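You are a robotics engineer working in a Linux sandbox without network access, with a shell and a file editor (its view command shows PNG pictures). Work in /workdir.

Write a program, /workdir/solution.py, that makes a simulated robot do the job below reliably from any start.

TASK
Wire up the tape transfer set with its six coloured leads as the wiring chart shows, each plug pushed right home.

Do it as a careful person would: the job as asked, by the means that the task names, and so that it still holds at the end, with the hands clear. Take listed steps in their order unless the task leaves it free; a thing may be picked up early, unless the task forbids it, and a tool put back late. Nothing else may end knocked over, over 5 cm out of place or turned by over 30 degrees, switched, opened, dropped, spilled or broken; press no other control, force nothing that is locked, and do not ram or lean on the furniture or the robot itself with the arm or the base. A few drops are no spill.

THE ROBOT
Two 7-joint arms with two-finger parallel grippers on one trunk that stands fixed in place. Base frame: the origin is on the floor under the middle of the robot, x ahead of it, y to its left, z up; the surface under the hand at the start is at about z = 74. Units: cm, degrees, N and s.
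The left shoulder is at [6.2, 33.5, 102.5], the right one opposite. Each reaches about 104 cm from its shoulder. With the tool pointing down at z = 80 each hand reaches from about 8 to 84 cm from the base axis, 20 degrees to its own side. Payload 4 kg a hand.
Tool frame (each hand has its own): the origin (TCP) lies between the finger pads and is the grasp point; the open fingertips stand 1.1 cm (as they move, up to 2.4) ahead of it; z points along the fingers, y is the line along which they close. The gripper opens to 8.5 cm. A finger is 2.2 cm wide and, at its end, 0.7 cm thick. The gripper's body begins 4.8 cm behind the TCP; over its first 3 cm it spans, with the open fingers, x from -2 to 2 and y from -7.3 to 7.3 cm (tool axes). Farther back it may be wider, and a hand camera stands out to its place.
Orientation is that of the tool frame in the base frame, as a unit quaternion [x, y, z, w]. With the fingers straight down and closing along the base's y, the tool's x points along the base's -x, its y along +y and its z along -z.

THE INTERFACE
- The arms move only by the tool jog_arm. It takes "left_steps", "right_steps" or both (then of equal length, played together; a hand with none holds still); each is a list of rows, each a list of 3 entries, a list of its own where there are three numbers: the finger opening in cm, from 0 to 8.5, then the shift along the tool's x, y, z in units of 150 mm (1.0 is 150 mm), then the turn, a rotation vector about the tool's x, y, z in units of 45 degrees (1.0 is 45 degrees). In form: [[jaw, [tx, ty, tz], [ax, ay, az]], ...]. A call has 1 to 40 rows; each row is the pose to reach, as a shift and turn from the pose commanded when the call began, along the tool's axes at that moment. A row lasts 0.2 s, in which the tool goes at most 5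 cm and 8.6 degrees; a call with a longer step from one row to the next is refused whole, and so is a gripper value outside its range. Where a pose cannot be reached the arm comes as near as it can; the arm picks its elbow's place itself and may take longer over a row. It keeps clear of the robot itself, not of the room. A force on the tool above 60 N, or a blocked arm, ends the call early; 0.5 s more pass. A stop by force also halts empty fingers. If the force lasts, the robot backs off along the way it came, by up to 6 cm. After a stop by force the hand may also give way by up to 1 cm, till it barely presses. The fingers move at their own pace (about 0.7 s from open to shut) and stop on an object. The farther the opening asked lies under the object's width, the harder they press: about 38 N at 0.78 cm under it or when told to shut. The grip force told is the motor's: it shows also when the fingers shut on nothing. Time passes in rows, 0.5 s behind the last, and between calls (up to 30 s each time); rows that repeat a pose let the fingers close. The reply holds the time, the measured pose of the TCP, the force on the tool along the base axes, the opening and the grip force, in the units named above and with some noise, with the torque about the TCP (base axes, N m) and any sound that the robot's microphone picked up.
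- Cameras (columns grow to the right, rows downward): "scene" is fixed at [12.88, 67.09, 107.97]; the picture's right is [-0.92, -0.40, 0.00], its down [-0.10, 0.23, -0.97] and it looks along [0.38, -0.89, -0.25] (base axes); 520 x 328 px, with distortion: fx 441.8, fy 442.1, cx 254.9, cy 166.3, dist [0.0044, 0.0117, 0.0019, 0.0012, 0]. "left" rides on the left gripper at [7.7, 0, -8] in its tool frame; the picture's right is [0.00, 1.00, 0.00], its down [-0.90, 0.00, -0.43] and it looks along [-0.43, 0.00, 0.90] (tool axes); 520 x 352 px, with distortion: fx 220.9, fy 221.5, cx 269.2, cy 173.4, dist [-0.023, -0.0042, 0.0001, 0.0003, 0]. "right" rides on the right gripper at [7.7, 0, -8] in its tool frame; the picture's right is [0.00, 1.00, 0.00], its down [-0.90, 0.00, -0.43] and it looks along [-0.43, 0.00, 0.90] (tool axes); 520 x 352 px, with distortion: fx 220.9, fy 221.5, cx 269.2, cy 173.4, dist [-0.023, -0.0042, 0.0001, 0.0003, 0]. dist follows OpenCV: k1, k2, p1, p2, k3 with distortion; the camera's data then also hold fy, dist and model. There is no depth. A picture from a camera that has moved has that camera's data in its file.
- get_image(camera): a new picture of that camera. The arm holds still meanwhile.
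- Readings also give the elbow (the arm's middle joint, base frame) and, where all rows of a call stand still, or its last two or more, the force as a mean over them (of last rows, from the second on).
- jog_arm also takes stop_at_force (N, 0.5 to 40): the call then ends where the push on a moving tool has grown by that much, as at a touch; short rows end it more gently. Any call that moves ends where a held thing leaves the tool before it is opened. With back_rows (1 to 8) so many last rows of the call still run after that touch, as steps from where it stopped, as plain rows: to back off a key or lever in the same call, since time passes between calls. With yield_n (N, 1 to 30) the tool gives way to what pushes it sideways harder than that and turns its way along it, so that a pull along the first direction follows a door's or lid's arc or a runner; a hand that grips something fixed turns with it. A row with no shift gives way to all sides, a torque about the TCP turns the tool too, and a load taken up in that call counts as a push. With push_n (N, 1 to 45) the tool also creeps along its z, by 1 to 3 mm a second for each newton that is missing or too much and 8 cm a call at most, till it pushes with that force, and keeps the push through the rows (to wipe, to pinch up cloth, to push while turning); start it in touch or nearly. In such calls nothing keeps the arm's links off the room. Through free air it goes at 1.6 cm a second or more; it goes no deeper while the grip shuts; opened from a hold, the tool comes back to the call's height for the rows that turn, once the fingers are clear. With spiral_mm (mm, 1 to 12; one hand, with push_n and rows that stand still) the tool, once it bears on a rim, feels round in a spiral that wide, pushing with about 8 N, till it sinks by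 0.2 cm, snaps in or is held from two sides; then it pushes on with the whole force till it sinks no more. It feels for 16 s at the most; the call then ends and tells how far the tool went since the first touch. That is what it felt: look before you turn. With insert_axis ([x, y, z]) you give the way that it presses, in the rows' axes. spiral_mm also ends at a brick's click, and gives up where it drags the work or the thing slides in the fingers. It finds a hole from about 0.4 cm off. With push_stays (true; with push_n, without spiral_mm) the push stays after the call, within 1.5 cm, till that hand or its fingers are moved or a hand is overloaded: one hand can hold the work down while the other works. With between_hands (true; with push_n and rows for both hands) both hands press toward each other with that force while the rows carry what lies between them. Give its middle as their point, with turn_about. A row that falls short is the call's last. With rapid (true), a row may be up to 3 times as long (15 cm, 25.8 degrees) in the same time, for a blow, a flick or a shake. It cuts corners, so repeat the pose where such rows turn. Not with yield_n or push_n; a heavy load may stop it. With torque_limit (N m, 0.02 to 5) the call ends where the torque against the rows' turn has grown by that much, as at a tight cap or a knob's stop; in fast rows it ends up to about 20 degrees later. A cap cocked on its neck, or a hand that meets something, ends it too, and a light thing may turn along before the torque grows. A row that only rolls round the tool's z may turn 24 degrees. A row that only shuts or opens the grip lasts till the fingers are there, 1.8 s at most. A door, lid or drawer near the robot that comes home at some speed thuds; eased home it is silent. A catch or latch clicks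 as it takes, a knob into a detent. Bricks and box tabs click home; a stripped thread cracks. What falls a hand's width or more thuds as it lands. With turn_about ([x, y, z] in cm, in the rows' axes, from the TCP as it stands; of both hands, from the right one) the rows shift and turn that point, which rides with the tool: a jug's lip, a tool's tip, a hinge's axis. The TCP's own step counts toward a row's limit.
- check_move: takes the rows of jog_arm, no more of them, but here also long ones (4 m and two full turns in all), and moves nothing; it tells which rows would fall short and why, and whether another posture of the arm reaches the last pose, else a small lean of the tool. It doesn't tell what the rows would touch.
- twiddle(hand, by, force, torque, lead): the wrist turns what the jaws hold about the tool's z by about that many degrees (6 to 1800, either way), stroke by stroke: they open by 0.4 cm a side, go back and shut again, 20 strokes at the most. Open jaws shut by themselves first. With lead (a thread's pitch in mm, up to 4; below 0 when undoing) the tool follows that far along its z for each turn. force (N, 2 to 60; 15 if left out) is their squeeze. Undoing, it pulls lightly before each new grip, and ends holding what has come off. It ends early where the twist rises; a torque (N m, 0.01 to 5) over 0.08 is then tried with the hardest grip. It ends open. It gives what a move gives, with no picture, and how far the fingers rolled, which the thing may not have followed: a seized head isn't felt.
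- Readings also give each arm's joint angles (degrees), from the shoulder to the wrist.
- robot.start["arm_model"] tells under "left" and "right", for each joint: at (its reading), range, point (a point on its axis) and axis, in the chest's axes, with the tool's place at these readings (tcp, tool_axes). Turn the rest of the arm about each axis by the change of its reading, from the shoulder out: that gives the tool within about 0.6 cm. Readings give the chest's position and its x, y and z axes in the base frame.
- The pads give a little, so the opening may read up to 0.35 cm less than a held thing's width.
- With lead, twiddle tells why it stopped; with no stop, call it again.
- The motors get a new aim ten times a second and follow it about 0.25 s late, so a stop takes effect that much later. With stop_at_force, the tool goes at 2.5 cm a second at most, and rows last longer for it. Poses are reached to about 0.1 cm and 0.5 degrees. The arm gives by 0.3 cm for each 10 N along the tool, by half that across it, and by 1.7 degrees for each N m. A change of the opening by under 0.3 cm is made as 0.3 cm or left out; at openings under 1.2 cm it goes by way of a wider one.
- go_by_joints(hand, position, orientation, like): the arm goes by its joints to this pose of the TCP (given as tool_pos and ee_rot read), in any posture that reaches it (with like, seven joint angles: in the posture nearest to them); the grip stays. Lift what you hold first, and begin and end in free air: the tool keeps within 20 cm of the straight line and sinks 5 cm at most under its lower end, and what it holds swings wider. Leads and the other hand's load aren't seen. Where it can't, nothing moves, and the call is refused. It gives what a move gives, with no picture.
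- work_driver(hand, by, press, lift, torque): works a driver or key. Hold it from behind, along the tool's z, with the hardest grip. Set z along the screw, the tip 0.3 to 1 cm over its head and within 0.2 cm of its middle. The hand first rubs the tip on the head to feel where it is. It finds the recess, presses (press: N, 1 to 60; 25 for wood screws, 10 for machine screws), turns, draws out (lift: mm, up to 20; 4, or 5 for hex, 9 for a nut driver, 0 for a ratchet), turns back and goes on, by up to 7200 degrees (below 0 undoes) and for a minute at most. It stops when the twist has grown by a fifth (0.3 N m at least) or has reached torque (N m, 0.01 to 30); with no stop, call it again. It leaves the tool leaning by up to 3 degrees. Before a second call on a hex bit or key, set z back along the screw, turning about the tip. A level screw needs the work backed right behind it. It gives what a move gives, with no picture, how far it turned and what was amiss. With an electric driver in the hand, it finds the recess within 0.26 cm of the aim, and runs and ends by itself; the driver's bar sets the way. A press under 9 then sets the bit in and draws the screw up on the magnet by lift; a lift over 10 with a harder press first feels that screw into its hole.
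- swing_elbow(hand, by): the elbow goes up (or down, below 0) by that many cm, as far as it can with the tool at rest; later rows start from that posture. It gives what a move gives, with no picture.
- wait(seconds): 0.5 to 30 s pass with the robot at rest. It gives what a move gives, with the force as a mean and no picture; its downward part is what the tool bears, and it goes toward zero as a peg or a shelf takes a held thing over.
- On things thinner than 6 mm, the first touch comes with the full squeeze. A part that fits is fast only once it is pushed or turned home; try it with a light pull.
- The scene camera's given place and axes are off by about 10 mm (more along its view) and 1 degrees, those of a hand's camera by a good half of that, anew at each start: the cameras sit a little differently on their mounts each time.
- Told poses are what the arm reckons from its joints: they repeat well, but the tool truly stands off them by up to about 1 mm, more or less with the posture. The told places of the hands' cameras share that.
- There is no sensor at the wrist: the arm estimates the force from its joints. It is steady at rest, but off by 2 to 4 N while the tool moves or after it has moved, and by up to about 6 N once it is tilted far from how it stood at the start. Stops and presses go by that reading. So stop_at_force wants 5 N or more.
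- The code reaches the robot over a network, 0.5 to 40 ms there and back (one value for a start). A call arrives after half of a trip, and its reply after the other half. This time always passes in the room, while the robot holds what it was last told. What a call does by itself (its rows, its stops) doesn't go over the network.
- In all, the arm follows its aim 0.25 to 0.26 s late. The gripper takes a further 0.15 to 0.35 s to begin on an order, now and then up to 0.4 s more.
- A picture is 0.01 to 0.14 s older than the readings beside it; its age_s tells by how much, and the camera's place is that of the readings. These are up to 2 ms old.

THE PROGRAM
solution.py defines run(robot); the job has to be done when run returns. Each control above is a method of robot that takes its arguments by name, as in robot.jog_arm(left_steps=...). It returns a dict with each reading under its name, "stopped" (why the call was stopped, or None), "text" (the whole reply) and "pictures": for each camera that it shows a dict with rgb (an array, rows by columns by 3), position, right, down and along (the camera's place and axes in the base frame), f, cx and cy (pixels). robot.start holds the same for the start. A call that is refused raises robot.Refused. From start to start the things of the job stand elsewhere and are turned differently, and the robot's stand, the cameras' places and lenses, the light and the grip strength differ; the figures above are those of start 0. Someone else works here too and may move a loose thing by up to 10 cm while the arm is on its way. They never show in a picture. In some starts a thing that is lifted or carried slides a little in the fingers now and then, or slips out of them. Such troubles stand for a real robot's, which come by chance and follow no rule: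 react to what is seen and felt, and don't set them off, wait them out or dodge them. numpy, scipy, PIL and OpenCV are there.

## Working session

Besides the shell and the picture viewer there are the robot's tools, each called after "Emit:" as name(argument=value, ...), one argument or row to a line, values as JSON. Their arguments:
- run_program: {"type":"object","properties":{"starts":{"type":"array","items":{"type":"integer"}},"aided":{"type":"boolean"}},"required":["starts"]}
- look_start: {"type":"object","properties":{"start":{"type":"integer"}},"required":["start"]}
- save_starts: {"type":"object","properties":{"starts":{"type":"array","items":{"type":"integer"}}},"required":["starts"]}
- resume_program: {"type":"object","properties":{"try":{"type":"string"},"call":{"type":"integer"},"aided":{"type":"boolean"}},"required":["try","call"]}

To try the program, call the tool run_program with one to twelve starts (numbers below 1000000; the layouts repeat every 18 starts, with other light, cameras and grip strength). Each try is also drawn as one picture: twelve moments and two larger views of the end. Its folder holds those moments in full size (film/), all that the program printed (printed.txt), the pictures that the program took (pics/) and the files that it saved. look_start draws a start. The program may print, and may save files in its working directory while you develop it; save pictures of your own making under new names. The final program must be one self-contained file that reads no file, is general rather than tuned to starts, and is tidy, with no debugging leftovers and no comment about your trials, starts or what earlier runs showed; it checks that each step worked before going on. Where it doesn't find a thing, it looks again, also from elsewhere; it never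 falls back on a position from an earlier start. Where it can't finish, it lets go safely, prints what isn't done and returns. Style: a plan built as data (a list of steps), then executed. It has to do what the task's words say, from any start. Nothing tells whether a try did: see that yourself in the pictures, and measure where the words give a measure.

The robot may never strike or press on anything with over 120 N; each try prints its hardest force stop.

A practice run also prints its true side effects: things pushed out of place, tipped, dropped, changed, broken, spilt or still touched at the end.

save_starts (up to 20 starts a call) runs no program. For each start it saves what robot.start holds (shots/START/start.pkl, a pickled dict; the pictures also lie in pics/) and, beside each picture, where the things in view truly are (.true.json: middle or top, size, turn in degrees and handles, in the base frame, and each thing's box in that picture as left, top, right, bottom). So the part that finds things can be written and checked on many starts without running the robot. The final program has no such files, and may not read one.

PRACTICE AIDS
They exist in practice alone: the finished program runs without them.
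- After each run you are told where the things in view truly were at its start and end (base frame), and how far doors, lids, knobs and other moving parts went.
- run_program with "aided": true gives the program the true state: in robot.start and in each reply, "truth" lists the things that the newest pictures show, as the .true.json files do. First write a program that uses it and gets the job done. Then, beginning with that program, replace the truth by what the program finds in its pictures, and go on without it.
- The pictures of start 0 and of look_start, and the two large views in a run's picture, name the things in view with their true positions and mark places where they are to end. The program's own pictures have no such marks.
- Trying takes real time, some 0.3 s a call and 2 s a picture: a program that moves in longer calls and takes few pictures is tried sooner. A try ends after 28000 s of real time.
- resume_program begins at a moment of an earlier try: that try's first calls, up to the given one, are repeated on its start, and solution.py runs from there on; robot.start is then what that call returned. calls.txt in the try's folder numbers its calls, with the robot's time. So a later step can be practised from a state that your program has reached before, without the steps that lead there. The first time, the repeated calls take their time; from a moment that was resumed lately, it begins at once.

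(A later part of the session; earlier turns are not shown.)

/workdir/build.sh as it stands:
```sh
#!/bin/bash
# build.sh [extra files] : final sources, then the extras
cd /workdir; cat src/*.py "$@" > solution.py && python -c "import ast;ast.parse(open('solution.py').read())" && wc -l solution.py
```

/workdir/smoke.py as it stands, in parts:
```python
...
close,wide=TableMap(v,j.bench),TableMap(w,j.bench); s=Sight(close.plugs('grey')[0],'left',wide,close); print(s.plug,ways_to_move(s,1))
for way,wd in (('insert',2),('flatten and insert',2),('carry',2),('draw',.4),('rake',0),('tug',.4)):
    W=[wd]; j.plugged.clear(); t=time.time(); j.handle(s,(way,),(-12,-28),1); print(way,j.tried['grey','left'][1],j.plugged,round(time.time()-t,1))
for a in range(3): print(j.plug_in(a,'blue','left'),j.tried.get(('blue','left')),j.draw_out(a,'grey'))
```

```bash
cd /workdir && cat src/c_leads.py src/d_arm.py
```

```text
# ---------------------------------------------------------------- leads on the table

Plug = namedtuple("Plug", "colour place yaw score")  # place: the middle of its body, (x, y)
HUES = {"blue": 0.0, "green": 90.0, "yellow": 141.0, "red": 223.0}
CELL = 0.1


def along(place, yaw, offsets):
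    """The points at (ahead, leftward) offsets from each of the places with their headings."""
    ahead, left = direction(yaw)[..., None, :], direction(yaw + 90)[..., None, :]
    return place[..., None, :] + offsets[..., :1] * ahead + offsets[..., 1:] * left


def patch(back, front, inner, outer):
    """Offsets that cover a strip on either side of a line."""
    across = np.linspace(inner, outer, 2 + int((outer - inner) / 0.15))
    return grid(np.linspace(back, front, 2 + int((front - back) / 0.25)),
                np.r_[across, -across]).reshape(-1, 2)


def disc(diameter):
    return cv2.getStructuringElement(cv2.MORPH_ELLIPSE, (int(diameter / CELL) | 1,) * 2)


def widened(mask, diameter):
    return cv2.dilate(np.uint8(mask), disc(diameter)) > 0


def lead_levels(rgb, seen):
    """For each lead, how far each cell of a flattened picture is covered by it, from 0 to 1."""
    rgb = cv2.GaussianBlur(rgb, (0, 0), 0.6) + 8
    unclipped = rgb.max(-1) < 255
    glare = np.clip((rgb - 245) / 16, 0, 1).mean(-1)  # what is burnt out is brighter than it reads
    rgb /= np.median((rgb / rgb.mean(-1, keepdims=True))[seen], 0)
    red, green, blue = np.moveaxis(np.log(rgb), -1, 0)
    chroma = (blue - red) + 1j * (2 * green - red - blue)
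    hue, strength = np.degrees(np.angle(chroma)), np.abs(chroma) * seen
    nearest = np.argmin([np.abs(near_angle(hue - own, 0)) for own in HUES.values()], 0)

    def relative(amount, least):
        amount = amount.astype(np.float32)
        return np.clip(2 * amount / np.maximum(cv2.dilate(amount, disc(0.9)), least) - 0.5, 0, 1)

    levels = {colour: relative(np.ptp(rgb, axis=-1) * (nearest == k) * (strength > 0.25), 1.0)
              * widened((nearest == k) & (strength > 0.5), 0.5)
              for k, colour in enumerate(HUES)}
    plain = seen & ~widened(strength > 0.45, 0.3) & ~widened(levels["blue"] > 0.5, 0.5)
    light = np.uint8(np.minimum(rgb.mean(-1) * (0.7 + 0.25 * glare), 255))
    around = cv2.medianBlur(cv2.morphologyEx(light, cv2.MORPH_CLOSE, disc(1.3)), 45) + 1.0
    beside = cv2.morphologyEx(light, cv2.MORPH_OPEN, disc(2.1)) + 1.0
    weight = np.float32(plain & unclipped)
    bluish = (cv2.GaussianBlur(chroma.real * weight, (0, 0), 1.0)
              / np.maximum(cv2.GaussianBlur(weight, (0, 0), 1.0), 0.3))
    levels["grey"] = relative(np.minimum(bluish, 0.16), 0.1) * plain
    lighter = np.log((light + 1.0) / np.maximum(1.05 * around, 1.17 * beside))
    levels["white"] = relative(np.minimum(lighter, 0.3) * (bluish < 0.1), 0.2) * plain
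    return {colour: level.astype(np.float32) for colour, level in levels.items()}


class TableMap:
    """A picture laid flat on the table. `levels` tell, from 0 to 1, where each lead shows."""

    CORNER = np.array([TABLE_FRONT - 3, TABLE_RIGHT - 2])

    def __init__(self, view, bench, height=0.5):
        self.eye, self.z = bench.from_base(view.camera()[0]), TABLE + height
        self.points = grid(np.arange(self.CORNER[0], 0.8, CELL),
                           np.arange(self.CORNER[1], TABLE_LEFT + 2, CELL), [self.z])[:, :, 0]
        in_base = bench.to_base(self.points)
        way = self.points - self.eye
        seen = view.shows(in_base) & (np.hypot(way[..., 0], way[..., 1]) < -1.3 * way[..., 2])
        seen &= self.points[..., 0] < 0.5 * way[..., 0] / way[..., 2]
        self.seen = seen.astype(np.float32)
        self.levels = lead_levels(view.colours(in_base), seen)
        coloured = np.max([self.levels[colour] for colour in HUES], 0)
        self.uncovered = self.seen * (1 - 0.8 * np.float32(widened(coloured > 0.5, 0.3)))

    def at(self, layer, points):
        """A layer's values at any array of places."""
        cells = (points - self.CORNER) / CELL
        return map_coordinates(layer, np.moveaxis(cells, -1, 0), order=1)

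    def likeness(self, colour, places, yaws):
        """How much the outline at each place and heading is that of a plug with its cord."""
        shape = PLUGS[colour]
        slant = (places - self.eye[:2]) / (self.eye[2] - self.z)
        ahead, aside = (np.abs((slant * direction(yaws + turn)).sum(-1)) for turn in (0, 90))
        long = shape.length / 2 + 0.4 * shape.height * ahead
        wide = (np.hypot(1, aside) * shape.width if shape.round else shape.width + aside * shape.height) / 2
        half = np.stack([long, wide], -1)[..., None, :]

        def mean(shares, extra=(0.0, 0.0)):
            shares = np.array(shares, float).reshape(-1, 2)
            points = along(places, yaws, shares * half + np.sign(shares) * extra)
            seen = np.maximum(self.at(self.uncovered if colour == "grey" else self.seen, points).mean(-1), 0.5)
            return self.at(self.levels[colour], points).mean(-1) / seen

        flanks, front = grid([-0.8, -0.4, 0, 0.4, 0.8], [-1, 1]), grid([1], [-0.5, 0, 0.5])
        sides = mean(flanks, (0, -0.2)) - mean(flanks, (0, 0.2))
        end = mean(front, (-0.25, 0)) - mean(front, (0.25, 0))
        shoulders = mean([(-1, 1), (-1, -1)], (-0.25, -0.17)) - mean([(-1, 1), (-1, -1)], (0.35, 0))
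        tail = mean([(-1.3, 0), (-1.7, 0), (-2.1, 0)]) - mean([(2.1, 0), (2.6, 0)])
        return np.maximum(sides, 0) * (0.1 + 0.35 * end + 0.2 * shoulders + 0.35 * tail)

    def plugs(self, colour):
        """What looks like a plug of that colour, the best first."""
        core = cv2.blur(self.levels[colour], (7, 7))[::2, ::2]
        places = self.points[::2, ::2, :2][core > 0.62]
        places = places[(places[:, 0] < -0.9) & (places[:, 0] > TABLE_FRONT)]
        if not len(places):
            return []
        yaws = np.arange(0, 360, 10.0)
        scores = np.array([self.likeness(colour, places, np.full(len(places), yaw)) for yaw in yaws])
        found = []
        while len(found) < 5 and scores.max() > 0.2:
            turn, index = np.unravel_index(scores.argmax(), scores.shape)
            found.append(self.refined(colour, places[index], yaws[turn]))
            scores[:, np.linalg.norm(places - places[index], axis=1) < 3.4] = 0
        return sorted(found, key=lambda plug: -plug.score)

    def refined(self, colour, place, yaw):
        """The middle of the best fits around a first guess."""
        steps = np.linspace(-1, 1, 11)
        tries = np.r_[place, yaw] + grid(0.45 * steps, 0.45 * steps, 12 * steps).reshape(-1, 3)
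        scores = self.likeness(colour, tries[:, :2], tries[:, 2])
        best = np.average(tries, 0, np.maximum(scores - 0.92 * scores.max(), 0) + 1e-9)
        return Plug(colour, best[:2], near_angle(best[2], 0), scores.max())

    def cord(self, plug, length=24.0, step=0.6):
        """Follows the cord from the plug's boot: its places, and its headings toward the plug."""
        start = plug.place - 2.3 * direction(plug.yaw)
        paths, totals = np.array([[np.r_[start, plug.yaw]]]), np.zeros(1)
        bends = np.arange(-16, 17, 4.0)
        for _ in range(int(length / step)):
            yaws = paths[:, -1, 2:] + bends
            places = paths[:, -1, None, :2] - step * direction(yaws)
            shown = self.at(self.levels[plug.colour], along(places, yaws, patch(0, 0, 0, 0.15))).mean(-1)
            gains = (totals[:, None] + shown - 0.35 * (bends / 16) ** 2).ravel()
            ends = np.dstack([places, yaws]).reshape(-1, 3)
            order = np.argsort(-gains)
            distinct = np.unique(np.round(ends[order] / [0.15, 0.15, 6]), axis=0, return_index=True)[1]
            keep = order[np.sort(distinct)[:150]]
            paths = np.concatenate([paths[keep // len(bends)], ends[keep, None]], 1)
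            totals = gains[keep]
        return paths[0, 1:, :2], paths[0, 1:, 2]

    def solid(self, colours, diameter=0.3):
        """Where those leads lie, without what is narrower than the diameter."""
        masks = (np.uint8(self.levels[colour] > 0.5) for colour in colours)
        return np.float32(np.max([cv2.morphologyEx(mask, cv2.MORPH_OPEN, disc(diameter)) for mask in masks], 0))

    def others(self, colour, diameter=0.3):
        """Where the leads of the other colours lie."""
        return self.solid(set(PLUGS) - {colour}, diameter) * (self.levels[colour] < 0.5)

    def cover(self, layer, places, yaws, *strip):
        """The share of a strip, from each place and heading, that the layer covers."""
        return self.at(layer, along(places, yaws, patch(*strip))).mean(-1)

    def stretches(self, colour):
        """Places all along a lead's cord, and the cord's heading at each."""
        level = self.levels[colour]
        places, yaws = self.points[::3, ::3, :2][level[::3, ::3] > 0.9], np.arange(0, 180, 10.0)
        places = places[places[:, 0] > TABLE_FRONT + 1]
        covers = [self.cover(level, places, np.full(len(places), yaw), -2, 2, 0, 0.15) for yaw in yaws]
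        return places, yaws[np.argmax(covers, 0)]

    def bare(self, colour, places, yaws):
        """At which places a lead's cord lies with nothing on it or beside it."""
        return ((self.cover(self.levels[colour], places, yaws, -1.0, 1.0, 0, 0.05) > 0.75)
                & (self.cover(self.solid([colour]), places, yaws, -1.0, 1.0, 0.7, 1.5) < 0.02)
                & (self.cover(self.others(colour), places, yaws, -1.5, 1.5, 0, 1.5) < 0.02))

    def crossed(self, plug, back=-1.1, front=0.9):
        """Whether another lead lies across the plug, between those distances from its middle."""
        half = PLUGS[plug.colour].width / 2
        share = self.cover(self.others(plug.colour), plug.place, plug.yaw, back, front, 0, half - 0.15)
        return share * (front - back) > 0.12

    def hindrance(self, plug):
        """What is in the way of fingers beside the plug: "nothing", a "cord", or "more"."""
        colour, shape = plug.colour, PLUGS[plug.colour]
        half = shape.width / 2

        def cover(layer, *strip):
            return self.cover(layer, plug.place, plug.yaw, *strip)

        if (plug.score < 0.45 or self.crossed(plug)
                or cover(self.others(colour, 0.9), -1.5, 0.9, half + 0.3, half + 1.2) > 0.04):
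            return "more"
        if (cover(self.solid(PLUGS), -1.5, 0.9, half + 0.5, half + 1.2) > 0.03
                or cover(self.others(colour), -2.0, 1.1, 0, half + 0.5) > 0.02
                or cover(self.solid(set(HUES) - {colour}), 1.1, 1.4 + shape.nose, 0, half) > 0.05):
            return "cord"
        return "nothing"

    def room(self, plug):
        """How far each cell is from any lead, the plug and the cord just behind it left out."""
        own = np.uint8(self.solid([plug.colour]))
        for place in (plug.place, *self.cord(plug, 14.0)[0]):
            cv2.circle(own, np.int32((place - self.CORNER)[::-1] / CELL).tolist(), int(2.4 / CELL), 0, -1)
        return CELL * cv2.distanceTransform(np.uint8(own + self.others(plug.colour) == 0), cv2.DIST_L2, 5)


# ---------------------------------------------------------------- moving

def between(poses, step, turn):
    """The poses along straight lines through the given ones, without the first."""
    path = []
    for start, end in zip(poses, poses[1:]):
        way = end - start
        count = max(1, int(np.ceil(max(np.linalg.norm(way[:3]) / step, np.linalg.norm(way[3:]) / turn))))
        path += [start + way * (k + 1) / count for k in range(count)]
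    return path


@lru_cache(maxsize=None)
def gripper_hull(opening):
    """Points on the outside of the gripper, its camera and the wrist, in the tool frame."""
    points = [corner for part in ATTACHMENTS for corner in grid(*part).reshape(-1, 3)]
    for back in np.r_[OUTLINE[:, 0], 2.3, np.arange(4.2, 8.7, 0.45), 13.0, 20.0]:
        depth, width, share = (np.interp(back, OUTLINE[:, 0], column) for column in OUTLINE[:, 1:].T)
        width += share * opening
        corner = 1.0 if back < 10 else 0.72
        rim = [(0, 1), (0, -1), (1, 0), (-1, 0)] + list(corner * grid([-1, 1], [-1, 1]).reshape(-1, 2))
        points += [(a * depth, b * width, FINGER_REACH - back) for a, b in rim]
    return np.array(points)


def hits(pose, opening, plugged=(), margin=0.3):
    """Whether the hand would touch one of the boxes, or a plug in one of the given sockets."""
    x, y, z = (gripper_hull(opening) @ tool_axes(*pose[3:]).T + pose[:3]).T
    blocks = [(0.0, box.right - 1, box.left + 1, TABLE + box.height) for box in BOXES.values()]
    blocks += [(-5.0, SOCKETS[name].y - 1.5, SOCKETS[name].y + 1.5, TABLE + SOCKET_HEIGHT + 0.6)
               for name in plugged]
    return any(((x > front - margin) & (y > right) & (y < left) & (z < top + margin)).any()
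               for front, right, left, top in blocks)


class Arm:
    """One arm, commanded by poses of the bench frame."""

    def __init__(self, robot, bench, hand):
        self.robot, self.bench, self.hand, self.side = robot, bench, hand, SIDE[hand]
        self.shoulder = SHOULDER * [1, self.side, 1]
        self.reply = robot.start
        self.mount = np.zeros(6)
        self.opening = min(self.width(), 8.5)
        self.aim = self.tool()
        self.heading = 0.0  # the last one ordered; those of poses count on from it, past half a turn
        self.parked = False

    def tool(self):
        """The measured place and axes of the tool in the base frame."""
        return (np.array(self.reply[self.hand + "_tool_pos"]),
                Rotation.from_quat(self.reply[self.hand + "_ee_rot"]).as_matrix())

    def width(self):
        return self.reply[self.hand + "_width"]

    def force(self):
        return np.array(self.reply[self.hand + "_force"]) @ self.bench.axes

    def heard(self, sound):
        return any(sound in line for line in self.reply["text"].splitlines() if "heard" in line)

    def wrap(self, yaw):
        """The heading within the range that this wrist turns through."""
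        return near_angle(yaw, 115 * self.side)

    def in_bench(self, tool):
        yaw, pitch, roll = tool_angles(self.bench.axes.T @ tool[1])
        return np.r_[self.bench.from_base(tool[0]), near_angle(yaw, self.heading), pitch, roll]

    def in_base(self, pose):
        return self.bench.to_base(pose[:3]), self.bench.axes @ tool_axes(*pose[3:])

    def commanded(self):
        return self.in_bench(self.aim)

    def measured(self):
        return self.in_bench(self.tool())

    def bearing(self, point):
        """The heading from the shoulder to a point."""
        way = np.asarray(point)[:2] - self.bench.from_base(self.shoulder)[:2]
        return np.degrees(np.arctan2(way[1], way[0]))

    def easy_yaw(self, point):
        """The heading nearest to straight ahead that leaves the wrist some room to turn."""
        return self.side * max(0.0, self.side * self.bearing(point) - 10)

    def reaches(self, pose):
        position, axes = self.in_base(pose)
        wrist = position - WRIST_BACK * axes[:, 2] - self.shoulder
        return (ARM_SPAN[0] < np.linalg.norm(wrist) < ARM_SPAN[1] and np.hypot(*wrist[:2]) > 12
                and self.side * (pose[3] - self.bearing(pose)) > -40)

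    def eased(self, pose):
        """The pose, leaned just so far that the wrist is neither too near nor too far for the arm."""
        position, axes = self.in_base(pose)
        way = position - self.shoulder
        span = np.linalg.norm(way - WRIST_BACK * axes[:, 2])
        wanted = np.clip(span, ARM_SPAN[0] - 1, ARM_SPAN[1] + 1)
        if span == wanted:
            return pose
        hinge = np.sign(wanted - span) * np.array([-way[1], way[0], 0.0]) / np.hypot(*way[:2])
        leans = Rotation.from_rotvec(np.outer(np.arange(0, 40, 0.25), hinge), degrees=True)
        spans = np.linalg.norm(way - WRIST_BACK * leans.apply(axes[:, 2]), axis=1)
        leaned = self.in_bench((position, leans[np.abs(spans - wanted).argmin()].as_matrix() @ axes))
        return np.r_[pose[:3], near_angle(leaned[3], pose[3]), leaned[4:]]

    def path(self, ways, step, turn):
        """The poses that lead from the first of the ways through the others, eased where need be."""
        return between([ways[0], *map(self.eased, between(ways, step, turn))], step + 0.01, turn + 0.01)

    def move(self, *poses, opening=None, step=4.0, turn=7.5, hold=1, **options):
        """Goes through the poses in straight lines. False if it was stopped or fell short."""
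        if opening is not None:
            self.opening = opening
        path = self.path([self.commanded(), *(poses or [self.commanded()])], step, turn)
        path += path[-1:] * hold
        self.parked = False
        for first in range(0, len(path), 20):
            origin, axes = self.aim
            aims = [self.in_base(pose) for pose in path[first:first + 20]]
            self.heading = path[first + len(aims) - 1][3]
            rows = [[self.opening, list((position - origin) @ axes / 15),
                     list(Rotation.from_matrix(axes.T @ frame).as_rotvec(degrees=True) / 45)]
                    for position, frame in aims]
            self.reply = self.robot.jog_arm(**{self.hand + "_steps": rows}, **options)
            self.aim = aims[-1]
            miss = self.measured() - self.commanded()
            if (self.reply["stopped"] or np.abs(miss[3:]).max() > 8
                    or np.linalg.norm(miss[:3]) > 0.6 + 0.1 * np.linalg.norm(self.force())):
                self.aim = self.tool()
                return False
        return True

    def settle(self, pose):
        """Trims the pose in free air until the readings agree with it."""
        for _ in range(3):
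            miss = self.measured() - pose
            if np.abs(miss[:3]).max() < 0.055 and np.abs(miss[3:]).max() < 0.4:
                break
            self.aim = self.tool()
            self.move(pose, step=1.0, hold=1)

    def travel(self, pose, opening=None, plugged=()):
        """Goes to a pose, as high on the way as the boxes demand."""
        start = self.commanded()
        widest = max(self.width(), opening or 0.0)
        for height in (83.0, 86.0, 90.0, 94.0, 99.0):
            ways = [np.r_[end[:2], max(end[2], height), end[3:]] for end in (start, pose)]
            path = self.path(ways, 2.0, 8.0)[:-1]
            if not any(hits(way, widest, plugged, 0.0) for way in path):
                break
        return self.move(*ways, pose, opening=opening)

    def park(self):
        """Takes the empty hand high up to its own side, in a posture with room in every joint."""
        if self.parked:
            return
        if self.commanded()[2] < 99:
            self.move(shifted(self.commanded(), z=100 - self.commanded()[2]))
        position, axes = np.array([38.0, 43.0 * self.side, 107.0]), tool_axes(35.0 * self.side)
        try:
            self.reply = self.robot.go_by_joints(
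                hand=self.hand, position=list(position), like=[-17, 15, 0, 90, 0, 75, 160],
                orientation=list(Rotation.from_matrix(axes).as_quat()))
            self.aim, self.heading = self.tool(), 35.0 * self.side
        except self.robot.Refused:
            self.move(np.r_[self.bench.from_base(position), 35.0 * self.side, 0.0, 0.0])
        self.parked = True

    def look(self):
        picture = self.robot.get_image(camera=self.hand)["pictures"][self.hand]
        return View(picture, self.hand, self.tool(), self.width(), self.mount)
```

```bash
cd /workdir && cat src/b_cal.py src/e_survey.py
```

```text
# ---------------------------------------------------------------- pictures

class View:
    """A hand camera's picture. `mount` corrects its told place: a shift and a rotation vector."""

    def __init__(self, picture, hand, tool, opening, mount):
        self.picture, self.hand, self.opening, self.mount = picture, hand, opening, mount
        self.tool_position, self.tool_axes = tool
        self.rgb = np.asarray(picture["rgb"], np.float32)

    def camera(self):
        """The camera's place and axes in the base frame."""
        axes = np.array([self.picture[key] for key in ("right", "down", "along")]).T
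        return (np.asarray(self.picture["position"]) + axes @ self.mount[:3],
                axes @ Rotation.from_rotvec(self.mount[3:]).as_matrix())

    def project(self, points):
        """Pixels of points of the base frame."""
        centre, axes = self.camera()
        seen = (points - centre) @ axes
        depth = np.maximum(seen[..., 2], 0.4 * np.linalg.norm(seen, axis=-1))
        x, y = seen[..., 0] / depth, seen[..., 1] / depth
        k1, k2, p1, p2, k3 = self.picture["dist"]
        r2 = x * x + y * y
        radial = 1 + r2 * (k1 + r2 * (k2 + r2 * k3))
        x, y = (x * radial + 2 * p1 * x * y + p2 * (r2 + 2 * x * x),
                y * radial + p1 * (r2 + 2 * y * y) + 2 * p2 * x * y)
        return np.stack([self.picture["f"] * x + self.picture["cx"],
                         self.picture["fy"] * y + self.picture["cy"]], -1)

    def colours(self, points):
        """What the picture shows at a two-dimensional array of points."""
        pixels = self.project(points).astype(np.float32)
        colours = cv2.remap(self.rgb, pixels, None, cv2.INTER_CUBIC, None, cv2.BORDER_REPLICATE)
        return np.maximum(colours, 0)

    def shows(self, points):
        """Which points lie in the picture and are not behind the hand's own fingers."""
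        pixels = self.project(points)
        inside = ((pixels > 2) & (pixels < np.array(self.rgb.shape[1::-1]) - 3)).all(-1)
        eye = (self.camera()[0] - self.tool_position) @ self.tool_axes
        ray = (points - self.tool_position) @ self.tool_axes - eye
        hit = eye + ray * ((1.2 - eye[0]) / np.minimum(ray[..., :1], -1e-6))
        aside, ahead = np.abs(hit[..., 1]) - self.opening / 2, hit[..., 2]
        finger = ((ahead < FINGER_REACH + 0.3) & (aside < 1.5 + 1.3 * np.maximum(0, -0.3 - ahead))
                  & (aside > -0.3 - 0.45 * (FINGER_REACH - ahead)))
        return inside & ~finger & (ahead > -4.6)

    def on_tool(self, points):
        return points @ self.tool_axes.T + self.tool_position


def tint(rgb, colour):
    """How strongly the pixels show a lead's colour; for white and grey, how light they are."""
    red, green, blue = np.moveaxis(rgb, -1, 0)
    if colour == "yellow":
        return np.minimum(red, green) - blue - np.abs(red - 1.15 * green)
    if colour == "red":
        return red - np.maximum(green, blue) - np.abs(green - blue)
    if colour == "green":
        return green - np.maximum(red, blue)
    if colour == "blue":
        return blue - np.maximum(red, green)
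    return rgb.min(-1)


def peak(scores):
    """The highest score of a map, and its place to a fraction of a cell."""
    cell = np.unravel_index(scores.argmax(), scores.shape)
    place = np.array(cell, float)
    for axis, line in enumerate((scores[:, cell[1]], scores[cell[0]])):
        if 0 < cell[axis] < len(line) - 1:
            before, top, after = line[cell[axis] - 1:cell[axis] + 2]
            place[axis] += 0.5 * (before - after) / min(before - 2 * top + after, -1e-9)
    return scores[cell], place


def match(view, place, pattern, size, search, reading, step=0.05):
    """Slides a pattern of half that size over a plane; place(a, b) gives the plane's points.

    Returns the correlation for each shift up to `search`, cell by cell of `step`.
    """
    def cells(half):
        return np.arange(-round(half / step), round(half / step) + 1) * step

    a, b = np.moveaxis(grid(cells(size[0]), cells(size[1])), -1, 0)
    template = cv2.GaussianBlur(pattern(a, b).astype(np.float32), (0, 0), 0.08 / step)
    a, b = np.moveaxis(grid(cells(size[0] + search), cells(size[1] + search)), -1, 0)
    patch = reading(view.colours(place(a, b))).astype(np.float32)
    return cv2.matchTemplate(patch, template, cv2.TM_CCOEFF_NORMED)


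def shift_of(scores, step=0.05):
    score, place = peak(scores)
    return score, (place - (np.array(scores.shape) - 1) / 2) * step


# ---------------------------------------------------------------- sockets and camera mounts

def find_row(view):
    """The rough place of the socket row in a picture from above: (score, x, y, yaw)."""
    step = 0.25
    xs, ys = np.arange(35, 90, step), np.arange(-85, 60, step)
    points = grid(xs, ys, [TABLE + SOCKET_HEIGHT])[:, :, 0]
    rgb = cv2.GaussianBlur(view.colours(points), (0, 0), 0.7)
    rings = {}
    for colour in ("yellow", "red", "green", "blue", "white"):
        level = np.clip(tint(rgb, colour) / (rgb.mean(-1) + 25), 0, 0.6)
        if colour == "white":
            level = np.clip(np.log((rgb.min(-1) + 25) / (cv2.blur(rgb.min(-1), (9, 9)) + 25)), 0, 0.6)
        beside = np.maximum(np.roll(level, 7, 1), np.roll(level, -7, 1))
        rings[colour] = (level - beside) * view.shows(points)
    found = []
    for yaw in np.arange(-20, 20.1, 1.0):
        along = direction(yaw + 90) / step
        total = sum(np.roll(rings[colour], tuple(np.round(-y * along).astype(int)), (0, 1))
                    for colour, y in SOCKETS.values() if colour in rings)
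        score, (i, j) = peak(total)
        found.append((score, xs[0] + i * step, ys[0] + j * step, yaw))
    return max(found)


def socket_scores(view, bench, name, search):
    """Correlation with the socket's coloured surround, for shifts along y and z."""
    colour = SOCKETS[name].colour
    centre = bench.socket(name)

    def place(a, b):
        return bench.to_base(centre + np.stack([0 * a, a, b], -1))

    def ring(a, b):
        return (np.hypot(a, b) < 0.78) & (np.hypot(a, b) > 0.22)

    def frame(a, b):
        half = PLUGS[colour].width / 4 + 0.65
        return (abs(a) < half) & (abs(b) < 0.68) & ~((abs(a) < half - 0.4) & (abs(b) < 0.28))

    pattern, size = (ring, (1.15, 1.0)) if PLUGS[colour].round else (frame, (1.5, 0.95))
    return match(view, place, pattern, size, search, lambda rgb: tint(rgb, colour))


def find_sockets(view, bench, search):
    """The pixels of the sockets in a picture, by name."""
    eye = bench.from_base(view.camera()[0])
    corners = np.array([[0, a, b] for a in (-1.2, 1.2) for b in (-0.9, 0.9)])
    scores = {name: socket_scores(view, bench, name, search) for name in SOCKETS
              if view.shows(bench.to_base(bench.socket(name) + corners)).all()
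              and abs(bench.socket_y[name] - eye[1]) < 1.4 * abs(eye[0])}
    if not scores:
        return {}
    common = shift_of(sum(np.maximum(score, 0) ** 2 for score in scores.values()))[1]
    pixels = {}
    for name, score in scores.items():
        best, shift = shift_of(score)
        if best > 0.7 and np.abs(shift - common).max() < 0.3 + 0.3 * search:
            pixels[name] = view.project(bench.to_base(bench.socket(name) + np.r_[0, shift]))
    return pixels


TIP_EDGE = np.array([FINGER_HALF_WIDTH, 0.0, 2.32])  # the shut fingertips' edge next to the camera


def find_fingertip(views):
    """The shut fingers' tip in one camera's pictures, as (view, pixel), or None.

    The lightest value of each pixel is taken, so that the fingers alone stay dark.
    """
    def place(a, b):
        return view.on_tool(TIP_EDGE + np.stack([0 * a, a, b - 0.6], -1))

    def outline(a, b):
        pads, fingers = (abs(a) < 0.55) & (b < 0.6), (abs(a) < 1.12) & (b < -0.25)
        return np.where(pads, 0.3 * (abs(a) > 0.06), 1.0 - fingers)

    if not views:
        return None
    view = copy(views[0])
    view.rgb = np.max([other.rgb for other in views], 0)
    best, shift = shift_of(match(view, place, outline, (1.5, 1.2), 3.0, lambda rgb: rgb.mean(-1)))
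    return (view, view.project(view.on_tool(TIP_EDGE + np.r_[0, shift]))) if best > 0.7 else None


def adjust(bench, mounts, sightings, tips):
    """Fits the bench's place, the sockets' places and both camera mounts to what was seen.

    sightings: (view, {socket: pixel}); tips: (view, pixel). Returns the typical miss in pixels.
    """
    nominal = np.array([socket.y for socket in SOCKETS.values()])
    rough = np.r_[bench.origin[:2], bench.yaw]
    spread = np.r_[5, 5, 5, np.tile([0.6] * 3 + [0.012] * 3, 2), np.full(len(SOCKETS), 0.06)]

    def misses(change):
        bench.place(*(rough + change[:3]))
        mounts["left"][:], mounts["right"][:] = change[3:9], change[9:15]
        bench.socket_y = dict(zip(SOCKETS, nominal + change[15:]))
        out = [view.project(bench.to_base(np.array([bench.socket(name) for name in pixels])))
               - np.array(list(pixels.values())) for view, pixels in sightings if pixels]
        out += [[2, 0.5] * (view.project(view.on_tool(TIP_EDGE)) - pixel) for view, pixel in tips]
        return np.concatenate([miss.ravel() for miss in out])

    start = np.r_[0, 0, 0, mounts["left"], mounts["right"], np.zeros(len(SOCKETS))]
    fit = least_squares(lambda change: np.r_[misses(change) / 0.3, change / spread], start,
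                        x_scale=spread, loss="soft_l1", f_scale=2.0)
    return np.median(np.abs(misses(fit.x)))



# ---------------------------------------------------------------- finding the sockets

# Camera places as (x, y, z, yaw, pitch). Those for finding the row are in the base frame.
ROW_LOOKS = [{"left": (36, 10, 110, 0, 15), "right": (36, -15, 110, 0, 15)},
             {"left": (42, 22, 112, 0, 12), "right": (42, -28, 112, 0, 12)},
             {"left": (30, 0, 108, 0, 22), "right": (30, -5, 108, 0, 22)}]
FAR_LOOKS = {"left": [(-29, -6, 100, 20, -10), (-21, 0, 99, 10, 20), (-21, -28, 99, 15, 24)],
             "right": [(-27, -58, 101, -20, -14), (-21, -48, 99, -10, 20), (-21, -16, 99, -20, 24)]}
NEAR_LOOKS = {"left": [(-11, -3, 96, 0, 10), (-17, -14, 91, 0, 25), (-12, -26, 96, 0, 15)],
              "right": [(-15, -54, 96, -10, 20), (-17, -42, 92, 0, 25), (-11, -17, 96, 0, 10)]}


def camera_pose(x, y, z, yaw, pitch):
    return pose_of((x, y, z), yaw, pitch, at=CAMERA)


def views_from(arm, places):
    poses = [camera_pose(*place) for place in places]
    return [arm.look() for pose in poses if arm.reaches(pose) and arm.travel(pose, opening=0.0)]


def calibrate(bench, arms, views):
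    """Fits the sockets' places and the cameras' mounts. False if the pictures don't bear it out."""
    mounts = {hand: arm.mount for hand, arm in arms.items()}
    tips = [find_fingertip([view for view in views if view.hand == hand]) for hand in arms]
    for search in (2.5, 0.8, 0.4):
        sightings = [(view, find_sockets(view, bench, search)) for view in views]
        if None in tips or not any(pixels for _, pixels in sightings):
            return False
        miss = adjust(bench, mounts, sightings, tips)
    found = [{name for view, pixels in sightings if view.hand == hand for name in pixels} for hand in arms]
    return (miss < 0.5 and min(map(len, found)) >= 5 and len(set.union(*found)) >= 11
            and all(np.degrees(np.linalg.norm(mount[3:])) < 4 for mount in mounts.values()))


def survey(bench, arms, row_looks):
    """Finds the row of sockets from high up, then measures it from afar and from close by."""
    bench.place(0.0, 0.0, 0.0)
    rows, views = [], []
    for arm in arms.values():
        arm.mount[:] = 0
        rows += [find_row(view) for view in views_from(arm, [row_looks[arm.hand]])]
        arm.park()
    if not rows or max(rows)[0] < 2.0:
        return False
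    bench.place(*max(rows)[1:])
    for looks in (FAR_LOOKS, NEAR_LOOKS):
        for arm in arms.values():
            views += views_from(arm, looks[arm.hand])
            arm.park()
        if not calibrate(bench, arms, views):
            return False
    return True
```

```bash
cd /workdir && sed -i 's/j.handle(s,(way,),/j.handle(s,{way:0},/' smoke.py && sed -i "s/('rake',0),('tug',.4))/('rake',0),('tug',.4),('slide',0))/" smoke.py && cat tplan.py | head -30; ./build.sh && timeout 500 python smoke.py 2>&1 | tail -20 | cut -c1-250
```

```text
from t0 import *
class Stub:
    Refused=Exception
    start=pickle.load(open('shots/0/start.pkl','rb'))
def job_at(x,y,yaw=0):
    j=Job(Stub()); j.bench.place(x,y,yaw); return j
if __name__=='__main__':
    j=job_at(51.4,8.1); a=j.arms['right']
    f=j.socket_pose('grey','right',24.); b=shifted(f,x=-9,z=2.4)
    t=time.time(); P=a.path([np.array([-16,-60,80,-90,24,0.]),np.array([-16,-54,82,0,24,0.]),b,f],2,6); print(time.time()-t)
    for p in P[::3]: print(p, np.linalg.norm(a.in_base(p)[0]-31*a.in_base(p)[1][:,2]-a.shoulder).round(1))
    print(max(np.degrees(Rotation.from_matrix(tool_axes(*p[3:]).T@tool_axes(*q[3:])).magnitude()) for p,q in zip(P,P[1:])))
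1409 solution.py
Plug(colour='grey', place=array([-14.  , -27.69]), yaw=np.float64(93.76588219002701), score=np.float32(0.86901706)) {'slide': 0.0, 'draw': 0.2, 'tug': 0.4, 'rake': 0.6, 'carry': 0.8}
insert ['insert'] {'converter PICTURE'} 0.4
flatten and insert ['insert', 'flatten and insert'] {'converter PICTURE'} 0.4
carry ['insert', 'flatten and insert', 'carry'] set() 0.6
draw ['insert', 'flatten and insert', 'carry'] set() 0.1
rake ['insert', 'flatten and insert', 'carry', 'rake'] set() 0.1
tug ['insert', 'flatten and insert', 'carry', 'rake'] set() 0.4
slide ['insert', 'flatten and insert', 'carry', 'rake', 'slide'] set() 0.6
False (array([-11.7 , -28.19]), []) True
False (array([-11.7 , -28.19]), ['slide']) True
False (array([-11.7 , -28.19]), ['slide', 'tug']) True
```

```bash
cd /workdir && cp -r src old/src027 && ./build.sh dev.py
```

```text
1487 solution.py
```

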